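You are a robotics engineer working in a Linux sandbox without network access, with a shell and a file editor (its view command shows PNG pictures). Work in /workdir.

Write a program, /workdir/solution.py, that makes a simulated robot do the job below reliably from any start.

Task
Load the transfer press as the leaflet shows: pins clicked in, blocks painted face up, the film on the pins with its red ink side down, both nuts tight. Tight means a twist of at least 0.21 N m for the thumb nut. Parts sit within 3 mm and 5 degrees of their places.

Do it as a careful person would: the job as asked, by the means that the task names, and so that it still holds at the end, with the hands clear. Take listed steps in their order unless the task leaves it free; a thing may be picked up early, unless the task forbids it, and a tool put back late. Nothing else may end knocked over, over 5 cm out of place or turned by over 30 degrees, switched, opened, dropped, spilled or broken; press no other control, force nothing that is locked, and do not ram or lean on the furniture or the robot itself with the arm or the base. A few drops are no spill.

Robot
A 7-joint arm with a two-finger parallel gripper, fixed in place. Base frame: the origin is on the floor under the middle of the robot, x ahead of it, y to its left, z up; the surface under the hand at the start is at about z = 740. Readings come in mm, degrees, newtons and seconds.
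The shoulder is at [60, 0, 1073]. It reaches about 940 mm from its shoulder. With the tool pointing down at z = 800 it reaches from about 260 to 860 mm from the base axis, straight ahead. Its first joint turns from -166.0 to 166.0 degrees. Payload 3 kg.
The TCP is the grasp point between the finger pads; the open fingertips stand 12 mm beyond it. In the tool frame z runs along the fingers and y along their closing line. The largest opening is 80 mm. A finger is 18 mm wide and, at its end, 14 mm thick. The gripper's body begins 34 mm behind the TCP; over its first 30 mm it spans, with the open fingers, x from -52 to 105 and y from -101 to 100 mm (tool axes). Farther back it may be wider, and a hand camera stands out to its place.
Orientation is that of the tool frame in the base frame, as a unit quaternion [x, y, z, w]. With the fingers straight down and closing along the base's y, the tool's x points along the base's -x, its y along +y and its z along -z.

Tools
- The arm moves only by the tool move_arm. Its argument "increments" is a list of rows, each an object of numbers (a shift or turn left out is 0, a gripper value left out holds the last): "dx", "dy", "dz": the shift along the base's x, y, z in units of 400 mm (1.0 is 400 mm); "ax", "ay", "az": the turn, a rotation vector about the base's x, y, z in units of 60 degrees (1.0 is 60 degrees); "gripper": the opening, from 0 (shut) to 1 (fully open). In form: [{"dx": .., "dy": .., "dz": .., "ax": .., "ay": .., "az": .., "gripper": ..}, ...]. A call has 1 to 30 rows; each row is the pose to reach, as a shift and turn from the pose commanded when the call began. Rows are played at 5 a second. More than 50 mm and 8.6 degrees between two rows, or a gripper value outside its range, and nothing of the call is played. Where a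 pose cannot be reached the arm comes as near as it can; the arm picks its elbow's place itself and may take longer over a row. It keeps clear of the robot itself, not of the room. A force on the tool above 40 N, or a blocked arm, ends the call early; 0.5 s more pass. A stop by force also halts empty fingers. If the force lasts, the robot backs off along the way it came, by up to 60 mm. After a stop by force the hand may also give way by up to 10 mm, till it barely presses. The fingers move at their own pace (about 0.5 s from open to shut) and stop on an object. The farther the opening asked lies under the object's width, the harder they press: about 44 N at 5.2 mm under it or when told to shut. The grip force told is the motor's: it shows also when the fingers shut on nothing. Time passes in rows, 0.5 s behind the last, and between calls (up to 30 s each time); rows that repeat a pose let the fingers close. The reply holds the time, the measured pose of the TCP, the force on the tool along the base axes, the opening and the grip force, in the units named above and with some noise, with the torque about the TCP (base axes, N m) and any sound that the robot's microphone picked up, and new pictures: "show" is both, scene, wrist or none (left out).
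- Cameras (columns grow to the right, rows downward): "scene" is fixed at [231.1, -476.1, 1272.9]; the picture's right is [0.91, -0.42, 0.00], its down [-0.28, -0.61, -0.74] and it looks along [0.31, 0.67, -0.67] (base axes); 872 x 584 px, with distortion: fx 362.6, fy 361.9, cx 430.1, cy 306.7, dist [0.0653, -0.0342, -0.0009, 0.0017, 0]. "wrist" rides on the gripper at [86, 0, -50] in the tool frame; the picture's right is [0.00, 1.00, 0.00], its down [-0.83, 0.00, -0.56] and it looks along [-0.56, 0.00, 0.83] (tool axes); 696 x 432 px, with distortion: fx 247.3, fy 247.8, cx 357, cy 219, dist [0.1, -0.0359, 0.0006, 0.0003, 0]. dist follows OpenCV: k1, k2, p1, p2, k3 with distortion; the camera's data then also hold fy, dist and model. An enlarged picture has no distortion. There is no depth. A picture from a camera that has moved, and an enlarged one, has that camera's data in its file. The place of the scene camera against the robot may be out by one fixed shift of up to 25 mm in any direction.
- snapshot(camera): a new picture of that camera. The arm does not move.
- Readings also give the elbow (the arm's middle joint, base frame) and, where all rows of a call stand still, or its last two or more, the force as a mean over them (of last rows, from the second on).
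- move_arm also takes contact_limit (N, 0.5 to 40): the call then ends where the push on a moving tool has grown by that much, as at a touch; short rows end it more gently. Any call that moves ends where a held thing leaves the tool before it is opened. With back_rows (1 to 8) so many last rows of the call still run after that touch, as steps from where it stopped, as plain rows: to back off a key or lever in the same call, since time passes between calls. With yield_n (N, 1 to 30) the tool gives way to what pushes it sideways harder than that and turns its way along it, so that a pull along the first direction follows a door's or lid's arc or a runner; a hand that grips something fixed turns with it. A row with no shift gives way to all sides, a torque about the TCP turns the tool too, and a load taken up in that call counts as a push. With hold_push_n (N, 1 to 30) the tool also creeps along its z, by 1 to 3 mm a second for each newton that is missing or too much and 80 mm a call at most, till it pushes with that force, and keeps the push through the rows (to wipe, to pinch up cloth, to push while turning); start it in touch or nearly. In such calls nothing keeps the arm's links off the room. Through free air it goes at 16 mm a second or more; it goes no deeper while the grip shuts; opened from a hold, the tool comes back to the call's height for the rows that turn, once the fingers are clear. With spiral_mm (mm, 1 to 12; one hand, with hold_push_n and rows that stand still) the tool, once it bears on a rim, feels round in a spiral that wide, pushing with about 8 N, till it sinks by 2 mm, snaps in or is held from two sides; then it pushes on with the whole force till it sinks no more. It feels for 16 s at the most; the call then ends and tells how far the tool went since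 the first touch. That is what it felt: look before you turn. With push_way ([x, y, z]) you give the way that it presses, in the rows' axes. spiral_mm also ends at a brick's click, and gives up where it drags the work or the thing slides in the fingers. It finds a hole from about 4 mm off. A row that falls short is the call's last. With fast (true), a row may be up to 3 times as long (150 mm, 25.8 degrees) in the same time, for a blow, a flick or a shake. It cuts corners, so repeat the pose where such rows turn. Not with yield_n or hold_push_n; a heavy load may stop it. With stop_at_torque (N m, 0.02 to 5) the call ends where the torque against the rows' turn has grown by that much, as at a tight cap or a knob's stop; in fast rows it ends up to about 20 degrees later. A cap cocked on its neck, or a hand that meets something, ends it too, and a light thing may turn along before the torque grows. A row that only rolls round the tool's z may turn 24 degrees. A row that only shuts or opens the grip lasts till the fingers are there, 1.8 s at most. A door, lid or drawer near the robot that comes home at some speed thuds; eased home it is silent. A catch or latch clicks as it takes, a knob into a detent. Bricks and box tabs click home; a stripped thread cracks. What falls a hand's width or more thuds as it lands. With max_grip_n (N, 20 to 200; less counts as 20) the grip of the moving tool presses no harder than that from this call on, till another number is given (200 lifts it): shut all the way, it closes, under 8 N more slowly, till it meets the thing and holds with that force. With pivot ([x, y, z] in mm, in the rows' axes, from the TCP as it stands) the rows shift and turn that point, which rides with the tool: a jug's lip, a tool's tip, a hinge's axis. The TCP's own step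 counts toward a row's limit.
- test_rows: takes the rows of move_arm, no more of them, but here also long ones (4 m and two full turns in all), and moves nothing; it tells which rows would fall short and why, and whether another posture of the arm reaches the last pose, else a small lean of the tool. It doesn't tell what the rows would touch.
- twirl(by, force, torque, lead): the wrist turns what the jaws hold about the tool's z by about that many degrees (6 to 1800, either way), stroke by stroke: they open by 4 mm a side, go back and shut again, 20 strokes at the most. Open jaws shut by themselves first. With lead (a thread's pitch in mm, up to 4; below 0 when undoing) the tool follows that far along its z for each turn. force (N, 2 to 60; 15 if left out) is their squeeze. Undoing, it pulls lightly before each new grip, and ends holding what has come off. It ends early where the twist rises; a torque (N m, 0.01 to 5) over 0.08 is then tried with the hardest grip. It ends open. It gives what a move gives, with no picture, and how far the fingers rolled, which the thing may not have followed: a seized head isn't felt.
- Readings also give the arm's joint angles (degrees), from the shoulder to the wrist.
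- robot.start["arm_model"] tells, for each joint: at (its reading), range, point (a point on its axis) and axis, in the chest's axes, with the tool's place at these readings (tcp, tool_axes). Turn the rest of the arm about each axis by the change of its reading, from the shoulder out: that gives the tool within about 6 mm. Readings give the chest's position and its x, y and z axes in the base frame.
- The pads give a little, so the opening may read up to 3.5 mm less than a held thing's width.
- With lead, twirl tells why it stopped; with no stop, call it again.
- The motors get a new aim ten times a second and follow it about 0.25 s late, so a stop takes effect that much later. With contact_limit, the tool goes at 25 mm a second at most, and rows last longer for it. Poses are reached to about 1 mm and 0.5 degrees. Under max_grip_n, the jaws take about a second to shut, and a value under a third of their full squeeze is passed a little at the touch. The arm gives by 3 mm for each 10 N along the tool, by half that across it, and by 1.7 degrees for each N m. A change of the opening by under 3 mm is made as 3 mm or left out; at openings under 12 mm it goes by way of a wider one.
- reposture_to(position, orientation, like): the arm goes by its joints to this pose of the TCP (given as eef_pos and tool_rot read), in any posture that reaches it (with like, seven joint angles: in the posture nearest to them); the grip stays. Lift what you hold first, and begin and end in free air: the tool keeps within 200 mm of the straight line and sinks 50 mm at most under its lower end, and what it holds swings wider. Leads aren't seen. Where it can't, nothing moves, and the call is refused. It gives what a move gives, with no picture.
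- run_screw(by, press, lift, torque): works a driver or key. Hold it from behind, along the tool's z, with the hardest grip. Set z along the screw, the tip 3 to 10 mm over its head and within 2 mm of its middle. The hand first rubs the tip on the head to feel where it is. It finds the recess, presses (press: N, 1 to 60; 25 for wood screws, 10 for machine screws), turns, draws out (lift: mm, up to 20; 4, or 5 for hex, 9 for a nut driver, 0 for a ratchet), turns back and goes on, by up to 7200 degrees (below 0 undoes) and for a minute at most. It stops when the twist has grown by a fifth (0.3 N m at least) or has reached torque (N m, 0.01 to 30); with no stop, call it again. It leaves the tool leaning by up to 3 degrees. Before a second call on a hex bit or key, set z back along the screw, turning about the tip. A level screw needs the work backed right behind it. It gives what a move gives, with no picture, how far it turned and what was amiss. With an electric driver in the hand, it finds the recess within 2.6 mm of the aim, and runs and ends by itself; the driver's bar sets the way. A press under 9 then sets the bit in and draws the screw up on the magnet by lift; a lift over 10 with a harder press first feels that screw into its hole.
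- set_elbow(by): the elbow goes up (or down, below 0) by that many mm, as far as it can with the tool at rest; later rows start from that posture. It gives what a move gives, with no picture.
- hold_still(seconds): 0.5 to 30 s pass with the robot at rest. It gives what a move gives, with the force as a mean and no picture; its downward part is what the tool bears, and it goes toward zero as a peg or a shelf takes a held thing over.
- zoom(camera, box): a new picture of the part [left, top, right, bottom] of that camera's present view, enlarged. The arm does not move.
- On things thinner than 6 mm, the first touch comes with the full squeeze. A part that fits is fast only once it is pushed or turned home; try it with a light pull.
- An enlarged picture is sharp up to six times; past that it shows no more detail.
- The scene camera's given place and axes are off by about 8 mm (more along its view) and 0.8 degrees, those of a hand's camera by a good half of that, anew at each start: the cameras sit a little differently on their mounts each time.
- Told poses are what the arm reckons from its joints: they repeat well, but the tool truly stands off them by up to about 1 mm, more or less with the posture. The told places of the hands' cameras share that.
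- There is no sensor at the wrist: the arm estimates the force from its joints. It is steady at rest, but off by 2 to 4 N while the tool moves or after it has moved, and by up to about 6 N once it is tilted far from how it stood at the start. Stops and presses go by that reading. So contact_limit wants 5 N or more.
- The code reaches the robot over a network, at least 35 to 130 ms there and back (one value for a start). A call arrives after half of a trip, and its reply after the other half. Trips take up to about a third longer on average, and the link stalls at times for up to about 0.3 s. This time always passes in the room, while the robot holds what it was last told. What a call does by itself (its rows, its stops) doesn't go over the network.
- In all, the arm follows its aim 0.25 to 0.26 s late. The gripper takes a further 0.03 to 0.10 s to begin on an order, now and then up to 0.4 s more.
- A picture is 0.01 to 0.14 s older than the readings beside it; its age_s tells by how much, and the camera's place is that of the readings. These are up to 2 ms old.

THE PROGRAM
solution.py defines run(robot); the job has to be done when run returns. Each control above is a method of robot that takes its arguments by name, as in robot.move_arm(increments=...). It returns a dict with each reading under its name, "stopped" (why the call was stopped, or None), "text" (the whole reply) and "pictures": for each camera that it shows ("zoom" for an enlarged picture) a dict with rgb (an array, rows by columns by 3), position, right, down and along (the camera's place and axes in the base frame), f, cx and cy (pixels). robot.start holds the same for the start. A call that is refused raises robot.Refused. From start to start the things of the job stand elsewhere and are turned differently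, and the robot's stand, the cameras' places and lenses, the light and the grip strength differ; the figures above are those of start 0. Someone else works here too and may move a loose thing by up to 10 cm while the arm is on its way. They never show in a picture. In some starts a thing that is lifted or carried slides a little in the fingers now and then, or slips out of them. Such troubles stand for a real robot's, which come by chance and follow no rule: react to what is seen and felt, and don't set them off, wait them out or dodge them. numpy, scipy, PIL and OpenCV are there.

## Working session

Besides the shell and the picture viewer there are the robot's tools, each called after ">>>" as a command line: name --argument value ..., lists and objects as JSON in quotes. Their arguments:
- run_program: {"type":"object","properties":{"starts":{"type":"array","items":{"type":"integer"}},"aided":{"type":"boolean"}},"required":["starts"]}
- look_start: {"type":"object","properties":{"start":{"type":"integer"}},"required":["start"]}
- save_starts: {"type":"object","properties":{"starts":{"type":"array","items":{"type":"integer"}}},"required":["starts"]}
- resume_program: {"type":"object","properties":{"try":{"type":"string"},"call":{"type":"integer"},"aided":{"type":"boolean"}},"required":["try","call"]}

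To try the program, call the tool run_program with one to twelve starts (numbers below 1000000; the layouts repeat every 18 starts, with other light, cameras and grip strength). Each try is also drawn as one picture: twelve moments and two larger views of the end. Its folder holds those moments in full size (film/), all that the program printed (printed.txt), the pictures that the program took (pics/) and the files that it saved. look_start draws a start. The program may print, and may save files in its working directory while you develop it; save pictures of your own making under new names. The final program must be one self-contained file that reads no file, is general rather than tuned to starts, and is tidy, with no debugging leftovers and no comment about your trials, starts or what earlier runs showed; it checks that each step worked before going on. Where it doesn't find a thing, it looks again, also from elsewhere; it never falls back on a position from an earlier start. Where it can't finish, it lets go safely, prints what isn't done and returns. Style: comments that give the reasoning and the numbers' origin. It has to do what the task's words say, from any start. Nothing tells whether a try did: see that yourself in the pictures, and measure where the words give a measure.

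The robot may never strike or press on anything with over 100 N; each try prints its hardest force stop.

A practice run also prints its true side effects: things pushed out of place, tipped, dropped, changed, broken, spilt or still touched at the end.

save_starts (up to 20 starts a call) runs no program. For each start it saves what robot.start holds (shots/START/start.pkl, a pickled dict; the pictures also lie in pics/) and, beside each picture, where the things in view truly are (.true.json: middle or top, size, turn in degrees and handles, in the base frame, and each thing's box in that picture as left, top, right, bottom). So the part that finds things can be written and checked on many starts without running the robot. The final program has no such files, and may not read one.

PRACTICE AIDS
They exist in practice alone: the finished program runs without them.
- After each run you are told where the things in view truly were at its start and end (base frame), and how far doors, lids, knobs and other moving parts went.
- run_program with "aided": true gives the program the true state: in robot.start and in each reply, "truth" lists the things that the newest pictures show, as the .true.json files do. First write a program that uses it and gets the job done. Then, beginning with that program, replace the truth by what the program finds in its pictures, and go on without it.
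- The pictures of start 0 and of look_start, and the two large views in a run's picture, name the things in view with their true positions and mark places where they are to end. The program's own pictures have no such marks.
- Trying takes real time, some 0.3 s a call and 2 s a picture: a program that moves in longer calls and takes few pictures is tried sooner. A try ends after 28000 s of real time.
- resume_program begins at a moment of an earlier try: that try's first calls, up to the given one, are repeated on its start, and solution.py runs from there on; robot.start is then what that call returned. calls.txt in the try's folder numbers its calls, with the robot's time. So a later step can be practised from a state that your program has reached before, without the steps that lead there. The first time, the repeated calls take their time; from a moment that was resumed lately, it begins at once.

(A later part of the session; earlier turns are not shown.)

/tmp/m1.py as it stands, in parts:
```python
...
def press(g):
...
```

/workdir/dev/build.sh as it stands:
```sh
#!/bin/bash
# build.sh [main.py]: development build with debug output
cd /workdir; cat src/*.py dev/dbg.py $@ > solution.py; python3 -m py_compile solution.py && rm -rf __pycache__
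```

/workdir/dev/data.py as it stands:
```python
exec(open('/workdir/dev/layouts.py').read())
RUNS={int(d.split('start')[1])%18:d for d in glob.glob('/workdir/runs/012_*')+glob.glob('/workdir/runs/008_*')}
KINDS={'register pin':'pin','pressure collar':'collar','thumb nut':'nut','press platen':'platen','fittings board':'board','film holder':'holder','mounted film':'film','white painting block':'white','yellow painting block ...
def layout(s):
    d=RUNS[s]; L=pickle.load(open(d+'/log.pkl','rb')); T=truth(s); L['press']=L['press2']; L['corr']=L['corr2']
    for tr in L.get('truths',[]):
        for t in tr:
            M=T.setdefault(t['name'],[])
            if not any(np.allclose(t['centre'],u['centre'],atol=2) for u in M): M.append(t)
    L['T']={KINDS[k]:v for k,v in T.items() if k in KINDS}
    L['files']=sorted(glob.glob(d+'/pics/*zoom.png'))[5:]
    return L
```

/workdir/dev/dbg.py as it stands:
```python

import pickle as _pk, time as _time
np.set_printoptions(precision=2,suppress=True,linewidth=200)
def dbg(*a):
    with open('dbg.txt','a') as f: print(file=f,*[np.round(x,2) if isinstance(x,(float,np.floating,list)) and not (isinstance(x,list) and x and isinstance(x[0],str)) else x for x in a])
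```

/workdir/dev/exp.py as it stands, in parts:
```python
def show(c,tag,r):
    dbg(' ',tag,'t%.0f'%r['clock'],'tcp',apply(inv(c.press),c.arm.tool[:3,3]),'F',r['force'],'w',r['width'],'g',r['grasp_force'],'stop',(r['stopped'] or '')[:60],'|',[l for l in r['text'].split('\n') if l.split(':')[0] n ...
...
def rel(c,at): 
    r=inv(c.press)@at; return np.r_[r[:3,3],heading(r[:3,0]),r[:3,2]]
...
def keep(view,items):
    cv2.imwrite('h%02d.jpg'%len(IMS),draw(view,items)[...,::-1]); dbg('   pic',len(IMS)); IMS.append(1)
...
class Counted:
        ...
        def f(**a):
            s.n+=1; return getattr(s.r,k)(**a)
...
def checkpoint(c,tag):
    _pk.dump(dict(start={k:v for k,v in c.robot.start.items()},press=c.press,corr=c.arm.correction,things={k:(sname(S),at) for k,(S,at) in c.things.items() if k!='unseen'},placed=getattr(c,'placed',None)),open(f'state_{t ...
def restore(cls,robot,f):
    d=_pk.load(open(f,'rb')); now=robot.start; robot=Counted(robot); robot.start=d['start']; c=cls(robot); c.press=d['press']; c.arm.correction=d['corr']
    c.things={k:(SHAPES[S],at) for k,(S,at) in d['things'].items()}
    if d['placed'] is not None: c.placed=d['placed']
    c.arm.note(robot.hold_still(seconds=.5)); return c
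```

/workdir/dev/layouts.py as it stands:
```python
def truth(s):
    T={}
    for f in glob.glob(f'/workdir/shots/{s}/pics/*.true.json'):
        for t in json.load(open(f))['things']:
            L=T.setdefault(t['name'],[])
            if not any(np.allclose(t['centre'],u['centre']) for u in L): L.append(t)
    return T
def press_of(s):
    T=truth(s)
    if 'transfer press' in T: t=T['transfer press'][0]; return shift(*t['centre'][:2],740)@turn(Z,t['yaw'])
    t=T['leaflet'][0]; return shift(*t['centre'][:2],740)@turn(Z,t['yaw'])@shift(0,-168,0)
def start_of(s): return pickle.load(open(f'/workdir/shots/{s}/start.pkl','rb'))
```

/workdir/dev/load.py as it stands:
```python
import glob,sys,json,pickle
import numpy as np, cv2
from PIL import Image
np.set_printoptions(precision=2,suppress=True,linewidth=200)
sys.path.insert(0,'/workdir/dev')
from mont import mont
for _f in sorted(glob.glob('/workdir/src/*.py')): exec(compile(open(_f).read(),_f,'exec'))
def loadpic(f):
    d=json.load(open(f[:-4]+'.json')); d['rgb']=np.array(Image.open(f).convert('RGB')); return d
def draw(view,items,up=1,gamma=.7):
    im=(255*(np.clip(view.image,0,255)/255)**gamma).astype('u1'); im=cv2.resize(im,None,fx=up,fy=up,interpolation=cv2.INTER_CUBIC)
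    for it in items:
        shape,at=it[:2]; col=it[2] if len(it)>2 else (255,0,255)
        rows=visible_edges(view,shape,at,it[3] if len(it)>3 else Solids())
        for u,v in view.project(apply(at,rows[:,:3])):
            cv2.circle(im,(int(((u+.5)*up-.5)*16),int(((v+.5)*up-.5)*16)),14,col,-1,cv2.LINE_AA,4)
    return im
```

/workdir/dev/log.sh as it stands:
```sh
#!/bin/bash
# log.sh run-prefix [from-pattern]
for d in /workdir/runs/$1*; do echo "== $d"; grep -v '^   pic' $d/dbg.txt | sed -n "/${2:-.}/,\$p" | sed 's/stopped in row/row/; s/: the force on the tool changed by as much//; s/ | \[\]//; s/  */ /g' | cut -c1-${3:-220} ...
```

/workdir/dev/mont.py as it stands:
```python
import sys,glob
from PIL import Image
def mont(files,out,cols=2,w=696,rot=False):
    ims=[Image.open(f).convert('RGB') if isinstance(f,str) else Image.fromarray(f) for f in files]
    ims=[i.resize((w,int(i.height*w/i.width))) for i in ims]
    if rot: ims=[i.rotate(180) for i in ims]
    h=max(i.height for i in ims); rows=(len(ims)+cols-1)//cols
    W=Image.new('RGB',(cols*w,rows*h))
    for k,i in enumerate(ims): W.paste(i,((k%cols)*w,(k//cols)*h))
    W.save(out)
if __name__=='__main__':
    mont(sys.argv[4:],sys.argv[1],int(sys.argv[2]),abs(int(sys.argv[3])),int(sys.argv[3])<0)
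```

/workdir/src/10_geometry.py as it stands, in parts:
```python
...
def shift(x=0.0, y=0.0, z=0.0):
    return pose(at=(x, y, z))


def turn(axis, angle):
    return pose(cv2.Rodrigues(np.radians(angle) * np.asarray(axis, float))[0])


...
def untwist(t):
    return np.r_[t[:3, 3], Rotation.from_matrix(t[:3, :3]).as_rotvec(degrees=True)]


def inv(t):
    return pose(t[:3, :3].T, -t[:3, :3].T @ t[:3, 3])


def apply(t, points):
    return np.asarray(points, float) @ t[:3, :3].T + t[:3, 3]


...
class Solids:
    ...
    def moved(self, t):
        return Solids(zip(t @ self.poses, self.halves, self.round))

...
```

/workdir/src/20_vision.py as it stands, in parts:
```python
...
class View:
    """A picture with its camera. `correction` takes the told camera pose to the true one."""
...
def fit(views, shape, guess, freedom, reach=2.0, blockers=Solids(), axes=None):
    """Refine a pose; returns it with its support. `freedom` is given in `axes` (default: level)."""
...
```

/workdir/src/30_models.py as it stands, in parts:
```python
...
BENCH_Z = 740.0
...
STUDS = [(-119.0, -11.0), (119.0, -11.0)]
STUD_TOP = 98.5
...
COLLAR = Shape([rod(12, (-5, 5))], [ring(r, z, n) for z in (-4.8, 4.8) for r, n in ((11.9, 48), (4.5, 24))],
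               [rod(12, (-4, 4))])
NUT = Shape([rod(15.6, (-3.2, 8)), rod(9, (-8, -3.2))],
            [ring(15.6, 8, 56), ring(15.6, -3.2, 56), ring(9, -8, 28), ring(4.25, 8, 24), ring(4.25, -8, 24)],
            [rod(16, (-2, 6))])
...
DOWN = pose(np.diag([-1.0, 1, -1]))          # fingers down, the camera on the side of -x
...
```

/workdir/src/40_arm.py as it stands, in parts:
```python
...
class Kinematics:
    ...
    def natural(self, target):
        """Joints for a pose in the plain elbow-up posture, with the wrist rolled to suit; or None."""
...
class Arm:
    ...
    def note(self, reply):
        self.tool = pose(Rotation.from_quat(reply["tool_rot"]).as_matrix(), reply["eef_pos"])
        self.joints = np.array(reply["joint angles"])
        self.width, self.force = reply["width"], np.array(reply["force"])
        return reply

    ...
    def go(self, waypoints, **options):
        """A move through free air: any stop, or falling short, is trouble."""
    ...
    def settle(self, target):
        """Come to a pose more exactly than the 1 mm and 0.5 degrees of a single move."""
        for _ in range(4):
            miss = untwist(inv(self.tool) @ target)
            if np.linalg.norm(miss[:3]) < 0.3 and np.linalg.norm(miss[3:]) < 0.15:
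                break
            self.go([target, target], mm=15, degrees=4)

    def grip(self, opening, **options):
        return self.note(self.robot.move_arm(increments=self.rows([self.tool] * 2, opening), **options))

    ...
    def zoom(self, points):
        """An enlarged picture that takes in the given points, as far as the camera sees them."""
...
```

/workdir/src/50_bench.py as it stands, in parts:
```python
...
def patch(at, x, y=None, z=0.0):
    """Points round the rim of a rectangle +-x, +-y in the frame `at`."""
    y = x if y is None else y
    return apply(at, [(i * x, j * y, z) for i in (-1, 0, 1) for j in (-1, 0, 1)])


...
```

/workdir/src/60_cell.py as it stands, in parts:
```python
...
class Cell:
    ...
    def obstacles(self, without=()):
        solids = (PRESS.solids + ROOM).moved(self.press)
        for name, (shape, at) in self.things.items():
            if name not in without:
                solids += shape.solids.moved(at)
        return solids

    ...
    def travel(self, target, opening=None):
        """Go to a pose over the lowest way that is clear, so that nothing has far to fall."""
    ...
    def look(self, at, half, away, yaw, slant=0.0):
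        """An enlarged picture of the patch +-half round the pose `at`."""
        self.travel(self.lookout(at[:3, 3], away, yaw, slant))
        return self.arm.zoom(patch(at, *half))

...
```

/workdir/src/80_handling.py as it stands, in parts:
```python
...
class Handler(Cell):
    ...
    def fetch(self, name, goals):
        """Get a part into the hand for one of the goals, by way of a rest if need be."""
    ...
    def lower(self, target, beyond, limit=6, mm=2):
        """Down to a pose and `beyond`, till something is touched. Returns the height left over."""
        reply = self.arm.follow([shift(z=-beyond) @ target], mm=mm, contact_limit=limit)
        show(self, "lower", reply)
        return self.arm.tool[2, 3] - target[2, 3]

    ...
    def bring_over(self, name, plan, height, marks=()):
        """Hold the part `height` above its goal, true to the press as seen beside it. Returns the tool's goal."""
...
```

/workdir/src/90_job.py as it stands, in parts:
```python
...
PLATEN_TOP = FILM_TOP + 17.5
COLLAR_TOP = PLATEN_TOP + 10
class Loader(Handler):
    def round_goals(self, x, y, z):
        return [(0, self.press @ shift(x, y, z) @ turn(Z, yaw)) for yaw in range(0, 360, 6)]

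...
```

```bash
cd /workdir; sed -n '316,321p' runs/021_start1/calls.txt; cat > dev/main_r.py <<'EOF'
def height(c,stud):
    arm=c.arm
    v=arm.zoom(np.vstack([patch(c.press@shift(*stud,z),22) for z in (72,116)]))
    guess=c.press@shift(*stud,apply(inv(c.press),arm.tool[:3,3])[2]-6.2)
    n,s=max((fit([v],NUT,shift(z=d)@guess,(.3,.3,2,0,0,0),1.5) for d in (-2,0,2)),key=lambda f:f[1])
    k,s2=fit([v],COLLAR,c.press@shift(*stud,PLATEN_TOP+5),(.3,.3,2,0,0,0),1.5,NUT.solids.moved(n))
    dbg('   nut',rel(c,n)[:3],s,'collar',rel(c,k)[:3],s2); keep(v,[(NUT,n),(COLLAR,k,(0,255,0),NUT.solids.moved(n))])
def tw(c,**k):
    t=_time.time(); r=c.arm.note(c.robot.twirl(**k)); show(c,'twirl %s real %.0f'%(k,_time.time()-t),r); return r
def run(robot):
    c=restore(Aided,robot,'/workdir/runs/021_start1/state_collars.pkl'); arm=c.arm
    global grips_for
    old=grips_for
    grips_for=lambda S,at:[g for g in old(S,at) if abs(g.hold[2,2])>.999 and abs(g.hold[0,3])<.1]
    tools=[]
    for i,stud in enumerate(STUDS):
        name=f'nut{i}'
        plan=c.fetch(name,c.round_goals(*stud,STUD_TOP+8))
        tool=c.bring_over(name,plan,8)
        dbg('left',c.lower(tool,8,5,1)); height(c,stud)
        c.held=None
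        total=0
        while total<(1750,4000)[i]:
            r=tw(c,by=min(900,(1800,4100)[i]-total),force=20,torque=.05,lead=1.25); height(c,stud)
            total+=r['fingers rolled']
            if r['stopped']: break
        tools.append(arm.tool.copy())
        arm.go([shift(z=30)@arm.tool],mm=8)
        c.things[name]=(NUT,c.press@shift(*stud,COLLAR_TOP+8))
    checkpoint(c,'nuts')
    for i in (0,1,0,1):
        tool=tools[i].copy(); tool[:2,3]=apply(c.press,(*STUDS[i],0))[:2]
        c.travel(shift(z=30)@tool); arm.go([tool],mm=8); arm.settle(tool); height(c,STUDS[i])
        for k in range(3):
            r=tw(c,by=720,force=20,torque=.3,lead=1.25); dbg('    ',r['ft_torque']); height(c,STUDS[i])
            if r['stopped']: break
        tools[i]=arm.tool.copy()
        arm.go([shift(z=30)@arm.tool],mm=8)
    c.look(c.press@shift(0,-15,60),(150,85),260,c.facing)
EOF
dev/build.sh dev/exp.py dev/aided.py dev/main_r.py
```

```text
316 483.6 s move_arm
317 484.6 s move_arm
318 486.0 s move_arm
319 487.1 s move_arm
320 490.0 s move_arm
321 491.2 s move_arm
```

>>> resume_program --try "021_start1" --call 318 --aided true

```text
start 1: the program crashed; ended at 494 s after 6 calls; force stops 0; side effects: none; picture: runs/022_start1/film.png
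truly, at the start (base frame, mm): white painting block middle [502.0, 427.0, 749.0], turned -14.0 degrees; yellow painting block middle [397.0, 460.0, 749.0], turned -5.0 degrees; blue painting block middle [222.0, 405.0, 749.0], turned -3.0 degrees; pressure collar middle [16.0, 463.0, 761.0], turned -140.0 degrees; pressure collar middle [62.0, 438.0, 761.0], turned 163.0 degrees; mounted film middle [48.0, 603.0, 823.0], turned 0.0 degrees; press platen middle [622.0, 665.0, 761.0], turned 74.0 degrees; register pin middle [-48.0, 418.0, 747.0], turned 15.0 degrees; thumb nut middle [172.0, 483.0, 748.0], turned -68.0 degrees; register pin middle [-63.0, 489.0, 747.0], turned -124.0 degrees; thumb nut middle [294.0, 426.0, 748.0], turned 154.0 degrees; fittings board middle [73.0, 478.0, 748.0], turned 0.0 degrees; film holder middle [48.0, 600.0, 756.0], turned 0.0 degrees; transfer press middle [320.0, 584.0, 789.0], turned 0.0 degrees; leaflet middle [320.0, 752.0, 873.0], turned 0.0 degrees
truly, at the end (base frame, mm): pressure collar middle [201.0, 573.0, 823.0], turned -160.0 degrees; pressure collar middle [439.0, 573.0, 823.0], turned 135.0 degrees; mounted film middle [322.0, 569.0, 799.0], turned 1.0 degrees; press platen middle [321.0, 573.0, 821.0], turned 0.0 degrees; register pin middle [270.0, 628.0, 789.0], turned -94.0 degrees; thumb nut middle [172.0, 483.0, 748.0], turned -68.0 degrees; register pin middle [370.0, 628.0, 789.0], turned -77.0 degrees; thumb nut middle [294.0, 426.0, 748.0], turned 154.0 degrees; fittings board middle [73.0, 478.0, 748.0], turned 0.0 degrees; film holder middle [48.0, 600.0, 756.0], turned 0.0 degrees; transfer press middle [320.0, 584.0, 789.0], turned 0.0 degrees; leaflet middle [320.0, 752.0, 873.0], turned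 0.0 degrees
truly, parts that move: brown mailer left inner wall turns from 90 (shut) to 0 (open) degrees: -0 at the start, -0 to -0 on the way, -0 at the end; brown mailer left wall top turns from 90 (shut) to 0 (open) degrees: -0 at the start, -0 to -0 on the way, -0 at the end; brown mailer left back ear turns from 90 (shut) to 0 (open) degrees: 0 at the start, 0 to 0 on the way, 0 at the end; brown mailer left lid wing turns from 90 (shut) to 0 (open) degrees: 0 at the start, 0 to 0 on the way, 0 at the end; brown mailer left outer wall turns from 90 (shut) to 0 (open) degrees: -0 at the start, -0 to -0 on the way, -0 at the end
Traceback (most recent call last):
  File "solution.py", line 1446, in run
    plan=c.fetch(name,c.round_goals(*stud,STUD_TOP+8))
  File "solution.py", line 1203, in fetch
    raise Trouble(f"there is no way to take hold of the {name}")
<run_path>.Trouble: there is no way to take hold of the nut0
```

```bash
cd /workdir; python3 - <<'EOF'
s=open('dev/main_r.py').read()
a=s.index("    global grips_for"); b=s.index("    tools=[]")
s=s[:a]+"""    old=c.serve
    c.serve=lambda g,goals,o: old(g,goals,o) if not goals or goals[0][1][2,3]<BENCH_Z+90 or (abs(g.hold[2,2])>.999 and abs(g.hold[0,3])<.1) else (np.inf,None)
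"""+s[b:]
open('dev/main_r.py','w').write(s)
EOF
dev/build.sh dev/exp.py dev/aided.py dev/main_r.py
```

```text
(no output)
```

>>> resume_program --try "021_start1" --call 318 --aided true

```text
start 1: the program ran to its end; ended at 1031 s after 153 calls; force stops 0; side effects: none; picture: runs/023_start1/film.png
truly, at the start (base frame, mm): white painting block middle [502.0, 427.0, 749.0], turned -14.0 degrees; yellow painting block middle [397.0, 460.0, 749.0], turned -5.0 degrees; blue painting block middle [222.0, 405.0, 749.0], turned -3.0 degrees; pressure collar middle [16.0, 463.0, 761.0], turned -140.0 degrees; pressure collar middle [62.0, 438.0, 761.0], turned 163.0 degrees; mounted film middle [48.0, 603.0, 823.0], turned 0.0 degrees; press platen middle [622.0, 665.0, 761.0], turned 74.0 degrees; register pin middle [-48.0, 418.0, 747.0], turned 15.0 degrees; thumb nut middle [172.0, 483.0, 748.0], turned -68.0 degrees; register pin middle [-63.0, 489.0, 747.0], turned -124.0 degrees; thumb nut middle [294.0, 426.0, 748.0], turned 154.0 degrees; fittings board middle [73.0, 478.0, 748.0], turned 0.0 degrees; film holder middle [48.0, 600.0, 756.0], turned 0.0 degrees; transfer press middle [320.0, 584.0, 789.0], turned 0.0 degrees; leaflet middle [320.0, 752.0, 873.0], turned 0.0 degrees
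truly, at the end (base frame, mm): pressure collar middle [200.0, 572.0, 822.0], turned -161.0 degrees; pressure collar middle [439.0, 570.0, 827.0], turned -95.0 degrees; mounted film middle [321.0, 567.0, 801.0], turned 1.0 degrees; press platen middle [320.0, 571.0, 823.0], turned 0.0 degrees; register pin middle [270.0, 627.0, 789.0], turned -95.0 degrees; thumb nut middle [201.0, 572.0, 835.0], turned 35.0 degrees; register pin middle [370.0, 626.0, 789.0], turned -77.0 degrees; thumb nut middle [439.0, 571.0, 840.0], turned 50.0 degrees; leaflet middle [320.0, 752.0, 873.0], turned 0.0 degrees; transfer press middle [320.0, 583.0, 789.0], turned 0.0 degrees; film holder middle [48.0, 600.0, 756.0], turned 0.0 degrees; fittings board middle [73.0, 478.0, 748.0], turned 0.0 degrees
truly, parts that move: brown mailer left inner wall turns from 90 (shut) to 0 (open) degrees: -0 at the start, -0 to -0 on the way, -0 at the end; brown mailer left wall top turns from 90 (shut) to 0 (open) degrees: -0 at the start, -0 to -0 on the way, -0 at the end; brown mailer left outer wall turns from 90 (shut) to 0 (open) degrees: -0 at the start, -0 to -0 on the way, -0 at the end; brown mailer left back ear turns from 90 (shut) to 0 (open) degrees: 0 at the start, 0 to 0 on the way, 0 at the end; brown mailer left lid wing turns from 90 (shut) to 0 (open) degrees: 0 at the start, 0 to 0 on the way, 0 at the end; brown mailer left front ear turns from 90 (shut) to 0 (open) degrees: -0 at the start, -0 to -0 on the way, -0 at the end
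```

```bash
cd /workdir; dev/log.sh 023 . 260
```

```text
== /workdir/runs/023_start1
examine nut0 0.86 [-148.86 -101.11 7.94 -0.09 -0. -0. 1. ]
pick nut0 [-148.86 -101.11 7.94 -0.09 -0. -0. 1. ] tool [-148.86 -101.11 16.14 9.91 0.25 0.04 -0.97] cost 5.0 open 42.2
confirm nut0 0.93 0.0 [-0.2 -0.4 -0.11]
 lower t508 tcp [-148.74 -101.31 16.47] F [-0.9 -0.2 -0.3] w 42.0 g 0.1 stop 
 grip t509 tcp [-148.84 -101.21 16.27] F [-1.3 -0.5 -0.5] w 30.4 g 39.7 stop 
 lift t511 tcp [-148.74 -102.11 31.07] F [-0.3 -1.3 -1.7] w 30.4 g 38.7 stop 
put down nut0 [ 160. -150. 8. 90. -0. 0. 1.] tool [ 160. -150. 16.19 -90. -0. -0.26 -0.97] 6.67
held nut0 0.87 1 [0.04 0.05 0.01] [-0.08 0.03 -0. ]
 lower t527 tcp [ 159.79 -150.7 16.57] F [-1.6 -1. 0.4] w 30.4 g 39.5 stop row 15 
examine nut0 0.86 [ 159.63 -150.36 7.91 -0.09 -0. -0. 1. ]
pick nut0 [ 159.63 -150.36 7.91 -0.09 -0. -0. 1. ] tool [ 159.63 -150.36 14.21 -90.09 0. 0. -1. ] cost 0.0 open 42.2
confirm nut0 0.85 0.0 [-0.09 0.57 -0.09]
 lower t547 tcp [ 159.99 -149.1 13.87] F [-0.8 -0.5 1.6] w 42.4 g 0.1 stop 
 grip t548 tcp [ 159.99 -149.2 13.77] F [-1.1 -0.2 1.1] w 30.7 g 39.1 stop 
 lift t550 tcp [ 160.09 -149. 29.37] F [ 0.7 0. -0.6] w 30.7 g 39.2 stop 
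held nut0 0.91 1 [0.07 0.07 0. ] [-0.2 0.01 0.04]
 lower t564 tcp [-119.59 -10.46 109.18] F [-1.6 1. 1. ] w 30.7 g 39.1 stop row 13 
left -3.43
 nut [-119.22 -10.99 102.99] 0.9 collar [-119.09 -11.04 83.04] 0.7
 twirl {'by': 900, 'force': 20, 'torque': 0.05, 'lead': 1.25} real 54 t633 tcp [-118.7 -11.46 108.98] F [-0.8 0.1 -1.8] w 47.9 g 0.0 stop | ['fingers rolled: 293.0', 'strokes: 10']
 nut [-119.08 -11.49 102.47] 0.91 collar [-119.03 -11.11 83.5 ] 0.77
 twirl {'by': 900, 'force': 20, 'torque': 0.05, 'lead': 1.25} real 13 t651 tcp [-118. -11.57 108.78] F [ 1.2 -0.7 -1.5] w 47.9 g 0.2 stop the twist at the wrist rose to the torque asked for | ['fingers rolled: 60.0', 'strokes: 2', 'stopped: the twist at the wr
 nut [-118.97 -11.45 102.11] 0.85 collar [-119.02 -11.15 83.46] 0.77
examine nut1 0.82 [ -26.27 -158.11 7.89 -0.08 -0. -0. 1. ]
pick nut1 [ -26.27 -158.11 7.89 -0.08 -0. -0. 1. ] tool [ -26.27 -158.11 14.19 -70.09 0. 0. -1. ] cost 0.0 open 42.2
confirm nut1 0.88 0.0 [-0.29 0.52 -0.05]
 lower t670 tcp [ -27.03 -158.2 14.47] F [ 1.1 -0.7 -0.5] w 41.8 g 0.1 stop 
 grip t671 tcp [ -27.13 -158.2 14.27] F [ 0.6 -0.8 0.1] w 30.7 g 38.9 stop 
 lift t673 tcp [ -26.73 -158.31 29.07] F [-0.2 0.3 -0.7] w 30.7 g 39.2 stop 
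held nut1 0.9 1 [-0.05 -0.06 -0. ] [ 0.04 0.03 -0.05]
 lower t686 tcp [119.1 -11.74 109.88] F [-0.1 0.1 1. ] w 30.7 g 38.9 stop row 14 
left -3.21
 nut [118.83 -10.96 103.14] 0.87 collar [118.79 -11.01 83.24] 0.81
 twirl {'by': 900, 'force': 20, 'torque': 0.05, 'lead': 1.25} real 30 t726 tcp [119.2 -11.54 108.98] F [ 0.4 -1.2 1. ] w 47.9 g 0.2 stop the twist at the wrist rose to the torque asked for | ['fingers rolled: 196.0', 'strokes: 6', 'stopped: the twist at the wr
 nut [118.9 -11.06 102.54] 0.9 collar [118.82 -10.99 83.02] 0.78
CHECKPOINT nuts call 96
 nut [-118.95 -11.39 102.43] 0.79 collar [-119.02 -11.16 83.81] 0.78
 twirl {'by': 720, 'force': 20, 'torque': 0.3, 'lead': 1.25} real 31 t782 tcp [-118.3 -11.67 107.18] F [ 0.1 -0.4 0.1] w 47.7 g 0.0 stop | ['fingers rolled: 720.0', 'strokes: 5']
 [ 0.02 0.13 -0.21]
 nut [-118.77 -11.56 99.61] 0.92 collar [-118.97 -11.33 83.09] 0.74
 twirl {'by': 720, 'force': 20, 'torque': 0.3, 'lead': 1.25} real 38 t835 tcp [-119.1 -11.96 104.88] F [ 1.2 -1.2 -0.7] w 47.7 g 0.0 stop | ['fingers rolled: 720.0', 'strokes: 5']
 [ 0.16 0.15 -0.1 ]
 nut [-118.8 -11.58 97.07] 0.92 collar [-118.95 -11.33 83.08] 0.77
 twirl {'by': 720, 'force': 20, 'torque': 0.3, 'lead': 1.25} real 40 t885 tcp [-119. -12.36 103.58] F [-0.2 0.5 -1.4] w 48.1 g 0.1 stop the twist at the wrist rose to the torque asked for | ['fingers rolled: 552.0', 'strokes: 5', 'stopped: the twist at the wri
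 [-0.14 -0.12 -0.11]
 nut [-118.84 -11.41 94.96] 0.86 collar [-119.03 -10.96 83.42] 0.49
 nut [118.69 -10.95 102.49] 0.92 collar [118.99 -11. 82.21] 0.19
 twirl {'by': 720, 'force': 20, 'torque': 0.3, 'lead': 1.25} real 48 t940 tcp [118.6 -11.74 107.98] F [-1.1 0.5 -0.1] w 47.9 g 0.0 stop the twist at the wrist rose to the torque asked for | ['fingers rolled: 391.0', 'strokes: 5', 'stopped: the twist at the wri
 [-0.03 -0.2 -0.16]
 nut [118.35 -11.23 101.27] 0.89 collar [119. -11.01 82.28] 0.15
 nut [-118.85 -11.4 94.97] 0.85 collar [-119.03 -10.96 83.31] 0.45
 twirl {'by': 720, 'force': 20, 'torque': 0.3, 'lead': 1.25} real 13 t968 tcp [-118.9 -11.96 103.48] F [ 0.9 -0.1 -0.9] w 47.9 g 0.1 stop the twist at the wrist rose to the torque asked for | ['fingers rolled: 53.0', 'strokes: 2', 'stopped: the twist at the wr
 [ 0.02 -0.06 0.07]
 nut [-118.94 -11.34 94.98] 0.87 collar [-118.98 -11.01 83.33] 0.44
 nut [118.33 -11.26 101.29] 0.88 collar [119.02 -11. 82.15] 0.14
 twirl {'by': 720, 'force': 20, 'torque': 0.3, 'lead': 1.25} real 46 t1024 tcp [118.9 -14.04 108.18] F [-0.6 0.4 -0.6] w 48.1 g 0.0 stop the twist at the wrist rose to the torque asked for | ['fingers rolled: 443.0', 'strokes: 5', 'stopped: the twist at the wr
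 [ 0.03 0. -0.03]
 nut [118.75 -10.99 99.75] 0.69 collar [119.03 -10.99 83.06] 0.38
```

```bash
cd /workdir; sed -n '412,416p' runs/023_start1/calls.txt; cat > dev/main_r.py <<'EOF'
def height(c,stud):
    arm=c.arm
    v=arm.zoom(np.vstack([patch(c.press@shift(*stud,z),22) for z in (72,116)]))
    guess=c.press@shift(*stud,apply(inv(c.press),arm.tool[:3,3])[2]-6.2)
    n,s=max((fit([v],NUT,shift(z=d)@guess,(.3,.3,2,0,0,0),1.5) for d in (-2,0,2)),key=lambda f:f[1])
    k,s2=fit([v],COLLAR,c.press@shift(*stud,PLATEN_TOP+5),(.3,.3,2,0,0,0),1.5,NUT.solids.moved(n))
    dbg('   nut',rel(c,n)[:3],s,'collar',rel(c,k)[:3],s2); keep(v,[(NUT,n),(COLLAR,k,(0,255,0),NUT.solids.moved(n))])
    return rel(c,n)[2]
def stand(c,stud,z,j7):
    arm=c.arm; obs=c.obstacles()
    tools=[c.press@shift(*stud,z+6.2)@turn(Z,a)@DOWN for a in range(0,360,10)]
    J=[arm.kinematics.natural(t) for t in tools]
    return min(zip(tools,J),key=lambda f:abs(f[1][6]-j7) if f[1] is not None else 1e3)[0]
def stroke(c,tool,by):
    arm=c.arm; t=_time.time()
    arm.grip(0,max_grip_n=20)
    n=int(np.ceil(by/23)); rows=[dict(az=-by*(i+1)/n/60) for i in range(n)]
    r=arm.note(c.robot.move_arm(increments=rows+rows[-1:])); show(c,'stroke %.0f j7 %.0f'%(by,arm.joints[6]),r); dbg('     T',r['ft_torque'])
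    arm.grip(40)
    rows=[dict(az=by*(i+1)/n/60) for i in range(n)]
    r=arm.note(c.robot.move_arm(increments=rows)); arm.settle(tool); dbg('    real',_time.time()-t,'j7',arm.joints[6])
def run(robot):
    c=restore(Aided,robot,'/workdir/runs/023_start1/state_nuts.pkl'); arm=c.arm
    for i in (1,0):
        stud=STUDS[i]; z=102.3
        tool=stand(c,stud,z,-185); c.travel(shift(z=30)@tool,42); arm.go([tool],mm=8); arm.settle(tool); z=height(c,stud)
        while z>96.6:
            by=min(276,(z-96.4)/1.25*360)
            stroke(c,stand(c,stud,z-by/360*1.25,-185),by); z=height(c,stud)
        arm.go([shift(z=30)@arm.tool],mm=8)
    checkpoint(c,'down')
    for i in (0,1,0):
        stud=STUDS[i]
        tool=stand(c,stud,96,-185); c.travel(shift(z=30)@tool,42); arm.go([tool],mm=8); arm.settle(tool); z=height(c,stud)
        for k in range(10 if i==0 else 0,14):
          arm.grip(0,max_grip_n=200)
          T=[]
          for j in range(20):
            r=arm.note(c.robot.move_arm(increments=[dict(az=-12/60)])); T.append(r['ft_torque'][2])
            if 'heard' in r['text'] or r['stopped']: show(c,'!!',r)
            if T[-1]>.55 or T[-1]<-.55: break
          dbg('T',np.array(T)); arm.grip(40)
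          n=j+1; r=arm.note(c.robot.move_arm(increments=[dict(az=12*(q+1)/60) for q in range(n)])); dbg('  open T',r['ft_torque']); arm.settle(tool); z=height(c,stud)
          if j<19 or k>=11: break
        arm.go([shift(z=30)@arm.tool],mm=8)
    c.look(c.press@shift(0,-15,60),(150,85),260,c.facing)
EOF
sed -i 's/range(10 if i==0 else 0,14)/range(10,14)/' dev/main_r.py
dev/build.sh dev/exp.py dev/aided.py dev/main_r.py
```

```text
412 727.2 s hold_still
413 727.4 s zoom
414 728.9 s move_arm
415 732.6 s move_arm
416 734.0 s move_arm
```

>>> resume_program --try "023_start1" --call 414 --aided true

```text
start 1: the program ran to its end; ended at 1077 s after 270 calls; force stops 0; side effects: none; picture: runs/024_start1/film.png
truly, at the start (base frame, mm): white painting block middle [502.0, 427.0, 749.0], turned -14.0 degrees; yellow painting block middle [397.0, 460.0, 749.0], turned -5.0 degrees; blue painting block middle [222.0, 405.0, 749.0], turned -3.0 degrees; pressure collar middle [16.0, 463.0, 761.0], turned -140.0 degrees; pressure collar middle [62.0, 438.0, 761.0], turned 163.0 degrees; mounted film middle [48.0, 603.0, 823.0], turned 0.0 degrees; press platen middle [622.0, 665.0, 761.0], turned 74.0 degrees; register pin middle [-48.0, 418.0, 747.0], turned 15.0 degrees; thumb nut middle [172.0, 483.0, 748.0], turned -68.0 degrees; register pin middle [-63.0, 489.0, 747.0], turned -124.0 degrees; thumb nut middle [294.0, 426.0, 748.0], turned 154.0 degrees; fittings board middle [73.0, 478.0, 748.0], turned 0.0 degrees; film holder middle [48.0, 600.0, 756.0], turned 0.0 degrees; transfer press middle [320.0, 584.0, 789.0], turned 0.0 degrees; leaflet middle [320.0, 752.0, 873.0], turned 0.0 degrees
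truly, at the end (base frame, mm): pressure collar middle [201.0, 572.0, 822.0], turned -160.0 degrees; pressure collar middle [439.0, 573.0, 823.0], turned 135.0 degrees; mounted film middle [322.0, 567.0, 799.0], turned 1.0 degrees; press platen middle [321.0, 572.0, 821.0], turned 0.0 degrees; register pin middle [270.0, 627.0, 788.0], turned -94.0 degrees; thumb nut middle [201.0, 572.0, 835.0], turned 119.0 degrees; register pin middle [370.0, 627.0, 788.0], turned -77.0 degrees; thumb nut middle [439.0, 573.0, 835.0], turned 84.0 degrees; leaflet middle [320.0, 752.0, 873.0], turned 0.0 degrees; transfer press middle [320.0, 583.0, 789.0], turned 0.0 degrees; film holder middle [48.0, 600.0, 756.0], turned 0.0 degrees; fittings board middle [73.0, 478.0, 748.0], turned 0.0 degrees
truly, parts that move: brown mailer left inner wall turns from 90 (shut) to 0 (open) degrees: -0 at the start, -0 to -0 on the way, -0 at the end; brown mailer left wall top turns from 90 (shut) to 0 (open) degrees: -0 at the start, -0 to -0 on the way, -0 at the end; brown mailer left outer wall turns from 90 (shut) to 0 (open) degrees: -0 at the start, -0 to -0 on the way, -0 at the end; brown mailer left back ear turns from 90 (shut) to 0 (open) degrees: 0 at the start, 0 to 0 on the way, 0 at the end; brown mailer left lid wing turns from 90 (shut) to 0 (open) degrees: 0 at the start, 0 to 0 on the way, 0 at the end; brown mailer left front ear turns from 90 (shut) to 0 (open) degrees: -0 at the start, -0 to -0 on the way, -0 at the end
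```

```bash
cd /workdir; dev/log.sh 024 . 200
```

```text
== /workdir/runs/024_start1
 nut [119.2 -11.09 103.16] 0.71 collar [119.1 -11.09 83.85] 0.76
 stroke 276 j7 91 t747 tcp [118.5 -11.44 107.88] F [-1.8 -3.5 -0.2] w 30.9 g 19.0 stop 
 T [ 0.26 0.04 -0.07]
 real 7.27 j7 -160.3
 nut [119.1 -11.1 101.95] 0.7 collar [119.05 -11.08 83.63] 0.76
 stroke 276 j7 91 t761 tcp [119.5 -12.14 107.48] F [-0.7 -2.8 0.5] w 30.9 g 16.8 stop 
 T [-0.1 -0.12 -0.11]
 real 7.6 j7 -160.3
 nut [119.22 -11.11 101.38] 0.64 collar [119.18 -11.14 83.99] 0.74
 stroke 276 j7 91 t776 tcp [119.2 -12.04 106.68] F [ 0.9 0.2 -0.2] w 31.3 g 18.9 stop 
 T [-0.08 -0.09 -0.21]
 real 7.7 j7 -160.4
 nut [119.34 -11.2 100.2 ] 0.72 collar [119.21 -11.13 83.72] 0.74
 stroke 276 j7 91 t791 tcp [118.9 -11.74 105.68] F [-0.3 -2.8 -0.5] w 31.5 g 19.0 stop 
 T [ 0.01 -0.04 -0.03]
 real 7.23 j7 -159.9
 nut [119.19 -11.14 99.15] 0.74 collar [119.11 -11.09 83.61] 0.76
 stroke 276 j7 91 t806 tcp [118.4 -11.24 104.58] F [-3.3 -3.4 -0.1] w 31.5 g 19.4 stop 
 T [ 0.11 -0.09 -0.12]
 real 7.62 j7 -160.2
 nut [119.25 -11.15 98.4 ] 0.76 collar [119.16 -11.11 83.86] 0.75
 stroke 276 j7 91 t820 tcp [118.8 -11.74 103.88] F [ 1.8 -1.4 -0.1] w 30.9 g 17.6 stop 
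 T [-0.12 -0.05 -0.13]
 real 8.14 j7 -160.0
 nut [119.03 -11.04 97.4 ] 0.67 collar [119. -11.04 83.89] 0.78
 stroke 276 j7 91 t835 tcp [118.8 -11.54 102.88] F [ 2.1 -0.3 -0.7] w 30.9 g 17.8 stop 
 T [ 0.25 0.05 -0.11]
 real 10.16 j7 -160.5
 nut [119.05 -11.04 96.48] 0.73 collar [119.04 -11.05 83.69] 0.77
 nut [-118.99 -11.08 102.31] 0.79 collar [-118.87 -11.06 83.92] 0.7
 stroke 276 j7 96 t861 tcp [-119.2 -11.56 107.88] F [-0.9 -3.6 1.1] w 31.5 g 19.1 stop 
 T [ 0.06 -0.11 -0.06]
 real 9.39 j7 -153.6
 nut [-118.87 -11.09 101.32] 0.81 collar [-118.89 -11.04 84.29] 0.68
 stroke 276 j7 96 t875 tcp [-119.7 -11.26 106.38] F [-2.5 -3.1 -0.5] w 31.5 g 19.3 stop 
 T [0.04 0.01 0.01]
 real 8.99 j7 -152.8
 nut [-118.97 -11.07 100.34] 0.76 collar [-118.85 -11.05 84.09] 0.7
 stroke 276 j7 96 t891 tcp [-119.4 -11.66 105.88] F [ 0. 0. -0.8] w 31.1 g 19.1 stop 
 T [ 0.05 -0.04 0.05]
 real 9.8 j7 -152.8
 nut [-118.92 -11.1 99.46] 0.83 collar [-118.86 -11.04 84.1 ] 0.68
 stroke 276 j7 96 t906 tcp [-119.4 -11.56 105.78] F [-0.5 -4.1 0.1] w 30.7 g 17.9 stop 
 T [ 0.26 -0.15 -0.07]
 real 8.88 j7 -152.5
 nut [-118.96 -11.05 98.45] 0.73 collar [-118.96 -11.04 84.35] 0.66
 stroke 276 j7 97 t920 tcp [-118.5 -11.86 103.58] F [ 2.7 -3. -1.3] w 30.9 g 17.6 stop 
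 T [ 0.14 0.04 -0.01]
 real 9.57 j7 -152.2
 nut [-119.01 -11.05 97.63] 0.71 collar [-119. -11.04 84.55] 0.66
 stroke 276 j7 97 t935 tcp [-118.4 -11.97 102.88] F [ 2.5 -2.8 -1. ] w 30.7 g 19.3 stop 
 T [ 0.07 -0.03 -0.01]
 real 10.44 j7 -152.2
 nut [-118.98 -11.1 96.71] 0.79 collar [-118.99 -11.04 84.55] 0.67
 stroke 89 j7 -72 t947 tcp [-117.7 -12.07 102.48] F [ 3.9 -5.1 0.2] w 30.9 g 17.1 stop 
 T [ 0.04 0.05 -0.05]
 real 6.94 j7 -152.9
 nut [-119.03 -11.08 96.36] 0.8 collar [-118.94 -11.04 84.39] 0.67
CHECKPOINT down call 159
 nut [-118.92 -11.06 96.43] 0.73 collar [-118.98 -11.04 84.4 ] 0.62
T [ 0.16 -0.08 -0.05 -0.21 -0.09 0.02 0. -0.11 -0.03 0.12 0.06 0.08 0.24 0.34 0.37 0.6 ]
 open T [-0.14 -0.03 -0.02]
 nut [-119.02 -11.1 95.74] 0.8 collar [-118.99 -11.03 83.87] 0.66
 nut [118.94 -11.02 96.56] 0.71 collar [118.94 -11.01 83.81] 0.76
T [ 0.14 0.23 0.15 0.06 0.25 0.37 0.41 0.44 0.53 0.19 -0.07 0.46 0.18 -0.01 0.24 0.03 0.35 0.39 -0.03 0.37]
 open T [ 0.09 0. -0.04]
 nut [119.14 -11.08 96.29] 0.64 collar [119.19 -11.12 83.74] 0.77
T [ 0.15 0.54 0.25 -0.05 0.48 0.17 0.59]
 open T [ 0.2 0. -0.09]
 nut [119.1 -11.06 96.23] 0.61 collar [119.18 -11.11 84.03] 0.75
 nut [-118.88 -11.11 95.84] 0.77 collar [-118.96 -11.03 83.98] 0.68
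T [0.59]
 open T [-0.03 -0.02 0.02]
 nut [-118.99 -11.08 95.91] 0.74 collar [-119. -11.03 83.96] 0.63
```

```bash
cd /workdir
cat > /tmp/others.py <<'EOF'
exec(open('dev/load.py').read()); exec(open('dev/data.py').read())
for s in range(18):
    L=layout(s); T=truth(s); P=L['press']
    d=RUNS[s]; LL=pickle.load(open(d+'/log.pkl','rb'))
    for tr in LL.get('truths',[]):
        for t in tr:
            M=T.setdefault(t['name'],[])
            if not any(np.allclose(t['centre'],u['centre'],atol=2) for u in M): M.append(t)
    o=[]
    for k,v in T.items():
        if k in KINDS or k in('transfer press','leaflet'): continue
        for t in v:
            p=apply(inv(P),t['centre'])
            if abs(p[0])<620 and abs(p[1])<330: o.append('%s(%d,%d,%d|%s)'%(k[:14],*p,'x'.join('%d'%a for a in t.get('size',[]))))
    print(s,np.round(untwist(P)[[0,1,5]]),len(L['files']),' '.join(o[:5]))
EOF
python3 /tmp/others.py; cat /tmp/d.py | head -50
```

```text
0 [568. 257. -44.] 11 brown mailer l(402,-69,1|) brown mailer l(433,-69,1|) brown mailer l(475,-149,1|) brown mailer l(466,-70,1|) brown mailer l(477,8,1|)
1 [320. 584.  -0.] 11 brown mailer l(403,-64,0|) brown mailer l(434,-64,0|) brown mailer l(466,-64,0|) brown mailer l(477,14,0|) brown mailer l(477,-144,0|)
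2 [675. 222. -45.] 11 
3 [605. 223. -45.] 10 
4 [711. 257. -46.] 11 brown mailer l(403,-62,0|) brown mailer l(434,-61,0|) brown mailer l(467,-61,0|) brown mailer l(478,-140,0|) brown mailer l(476,17,0|)
5 [604. 222. -45.] 11 brown mailer l(403,-64,0|) brown mailer l(436,-64,0|) brown mailer l(467,-64,0|) brown mailer l(477,13,0|) brown mailer l(478,-143,0|)
6 [674. 292. -45.] 11 brown mailer l(403,-65,1|) brown mailer l(435,-65,1|) brown mailer l(467,-65,1|) brown mailer l(477,-144,0|) brown mailer l(477,13,1|)
7 [569. 468. -45.] 11 brown mailer l(402,-65,0|) brown mailer l(433,-65,0|) brown mailer l(466,-65,0|) brown mailer l(476,13,0|) brown mailer l(476,-144,0|)
8 [320. 533.  -0.] 11 brown mailer l(404,-65,0|) brown mailer l(435,-65,0|) brown mailer l(467,-65,0|) brown mailer l(478,13,0|) brown mailer l(478,-145,0|)
9 [427. 469. -45.] 11 
10 [605. 292. -44.] 11 brown mailer l(401,-71,0|) brown mailer l(433,-71,0|) brown mailer l(464,-72,0|) brown mailer l(474,-151,0|) brown mailer l(486,87,0|)
11 [568. 187. -45.] 11 brown mailer l(404,-65,0|) brown mailer l(435,-65,0|) brown mailer l(467,-65,0|) brown mailer l(477,13,0|) brown mailer l(477,-144,0|)
12 [568. 187. -45.] 10 
13 [322. 634.   0.] 11 brown mailer l(401,-68,0|) brown mailer l(432,-68,0|) brown mailer l(465,-68,0|) brown mailer l(475,-147,0|) brown mailer l(475,10,0|)
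14 [321. 734.  -0.] 11 
15 [569. 329. -44.] 11 brown mailer l(402,-73,0|) brown mailer l(434,-74,0|) brown mailer l(466,-74,0|) brown mailer l(478,4,0|) brown mailer l(475,-154,0|)
16 [427. 470. -45.] 11 brown mailer l(403,-67,1|) brown mailer l(435,-67,1|) brown mailer l(468,-67,1|) brown mailer l(477,-146,1|) brown mailer l(487,91,1|)
17 [533. 222. -45.] 10 
exec(open('dev/load.py').read()); exec(open('dev/data.py').read())
import time
SH={'pin':PIN,'collar':COLLAR,'nut':NUT}
res=[]
for s in map(int,sys.argv[1:]):
    L=layout(s); P=L['press']; T=L['T']; t0=time.time()
    known=(PRESS.solids+ROOM).moved(P); big=Solids()
    for k,S in (('board',BOARD),('holder',HOLDER),('platen',PLATEN),('white',BLOCK),('yellow',BLOCK),('blue',BLOCK)):
        for t in T.get(k,[]): big+=S.solids.moved(shift(*t['centre'])@turn(Z,t['yaw']))
    if 'board' not in T: big+=BOARD.solids.moved(P@shift(-250,-110,8))
    t=T['film'][0]; film=FILM.solids.moved(shift(*t['centre'])@turn(Z,t['yaw'])@turn(X,-t['tilt']))
    blk=known+film
    seen={}
    for (z,dy),f in zip(L['zones'],L['files']):
        if z[0]>250: continue
        v=View(loadpic(f),L['corr']); at=P@shift(z[0],z[1],8)
        C=lumps(v,at,z[2:],(5,21),blk)
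        for ci,p in enumerate(C):
            fl=floors_along(v.eye,p,known+big)
            r=[(*find_resting(v,S,p,fl,12,blk),k) for k,S in SH.items()]; r.sort(key=lambda x:-x[1]); at2,sc,k=r[0]
            if at2 is None: continue
            m=min([(np.linalg.norm(at2[:3,3]-t['centre']),kk,i,t['tilt']) for kk in SH for i,t in enumerate(T[kk])])
            if m[0]<15 or sc>.45: print(s,z[:2],dy,f'c{ci}/{len(C)}',k,'%.2f/%.2f'%(sc,r[1][1]),'tilt %d'%tilt(at2),'OK' if m[1]==k and m[0]<2.5 else ('BAD',m,apply(inv(P),at2[:3,3]).round()),m[3]) if not(m[1]==k and m[0]<2.5 and sc>.6 and abs(tilt(at2)-m[3])<5) else None
            if m[1]==k and m[0]<2.5: seen.setdefault(m[1:3],[]).append(round(float(sc),2))
    print(s,'seen',len(seen),list(seen.values()),'time %.0f'%(time.time()-t0))
```

```bash
cd /workdir; cat dev/mont.py; cat > /tmp/m.py <<'EOF'
exec(open('dev/load.py').read()); exec(open('dev/data.py').read())
ims=[]
for s in map(int,sys.argv[1:]):
    L=layout(s); P=L['press']; row=[]
    print(s,[(z[:2],dy) for z,dy in L['zones']])
    # mosaic: nearest-to-centre view wins
    half=(430,250); mm=1.4; best=None
    for (z,dy),f in zip(L['zones'],L['files']):
        v=View(loadpic(f),L['corr']); im,ok=v.plan(P@shift(0,25,8),half,mm)
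        xs,ys=(np.arange(-int(h/mm),int(h/mm)+1)*mm for h in half); gx,gy=np.meshgrid(xs,ys+25)
        d=np.hypot(gx-z[0],gy-z[1])+1e4*~ok+(50 if dy else 0)
        if best is None: best=d; out=im
        else: m=d<best; out[m]=im[m]; best=np.minimum(best,d)
    out[best>1e4]=0
    ims.append((255*(np.clip(out[::-1],0,255)/255)**.7).astype('u1'))
rows=[np.hstack(ims[i:i+2]) for i in range(0,len(ims),2)]
Image.fromarray(np.vstack(rows)).save('/tmp/m.png')
EOF
python3 /tmp/m.py 0 2 3 4 7 9 | head -1
```

```text
import sys,glob
from PIL import Image
def mont(files,out,cols=2,w=696,rot=False):
    ims=[Image.open(f).convert('RGB') if isinstance(f,str) else Image.fromarray(f) for f in files]
    ims=[i.resize((w,int(i.height*w/i.width))) for i in ims]
    if rot: ims=[i.rotate(180) for i in ims]
    h=max(i.height for i in ims); rows=(len(ims)+cols-1)//cols
    W=Image.new('RGB',(cols*w,rows*h))
    for k,i in enumerate(ims): W.paste(i,((k%cols)*w,(k//cols)*h))
    W.save(out)
if __name__=='__main__':
    mont(sys.argv[4:],sys.argv[1],int(sys.argv[2]),abs(int(sys.argv[3])),int(sys.argv[3])<0)
0 [((-265, -115), 0), ((-265, -115), 60), ((-305, 135), 0), ((-305, 135), 60), ((-10, -135), 0), ((-10, -135), 60), ((230, -120), 0), ((230, -120), 60), ((305, 90), 0), ((305, 90), 60)]
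```

View /tmp/m.png

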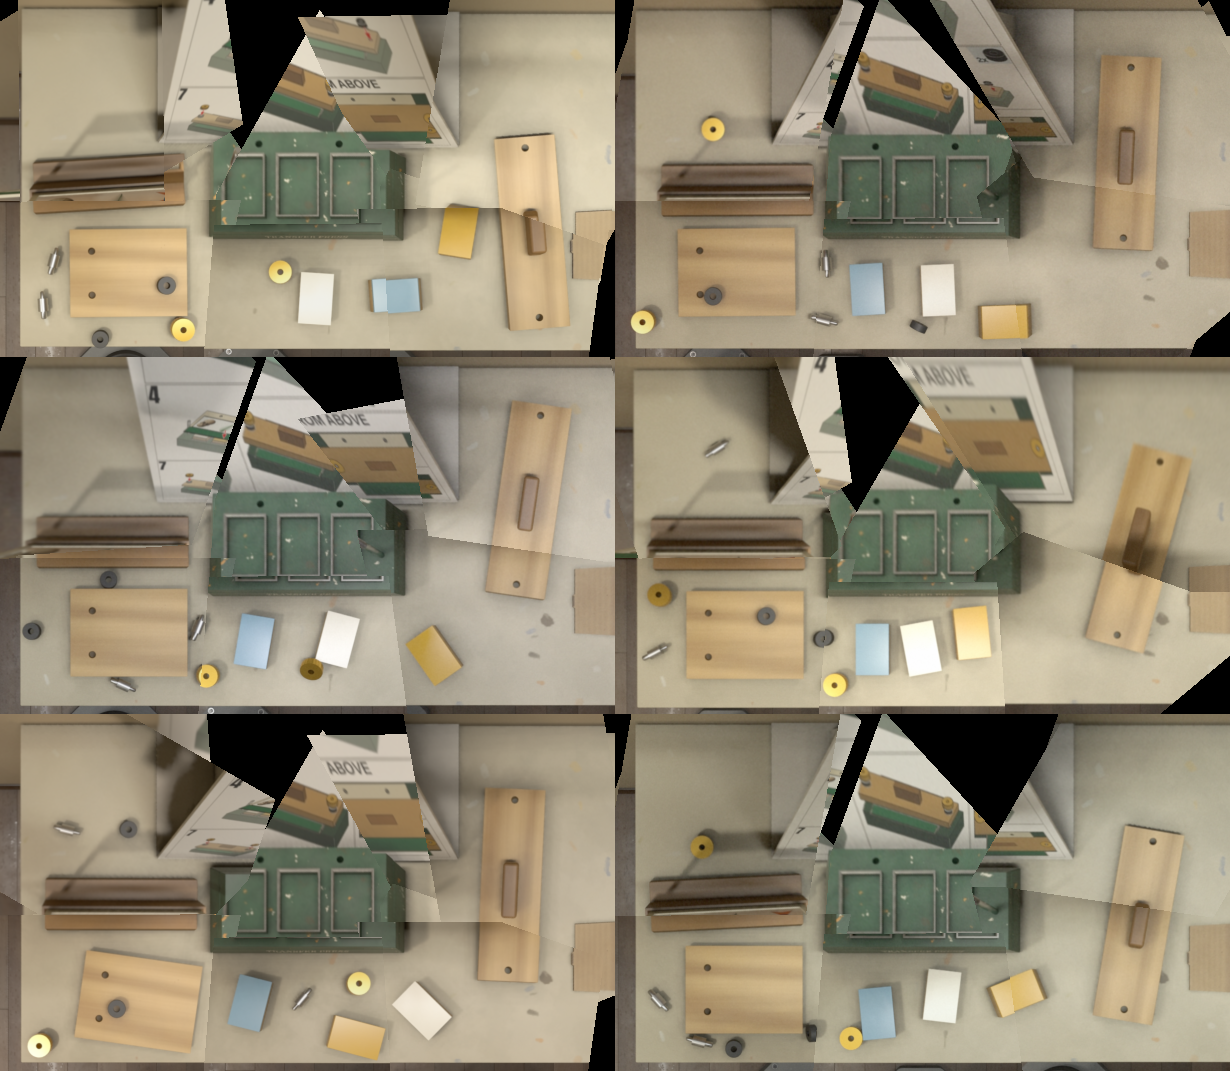

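```bash
cd /workdir; python3 /tmp/m.py 1 5 6 8 10 11 >/dev/null; cp /tmp/m.png /tmp/m1.png; python3 /tmp/m.py 12 13 14 15 16 17 >/dev/null
```

```text
(no output)
```

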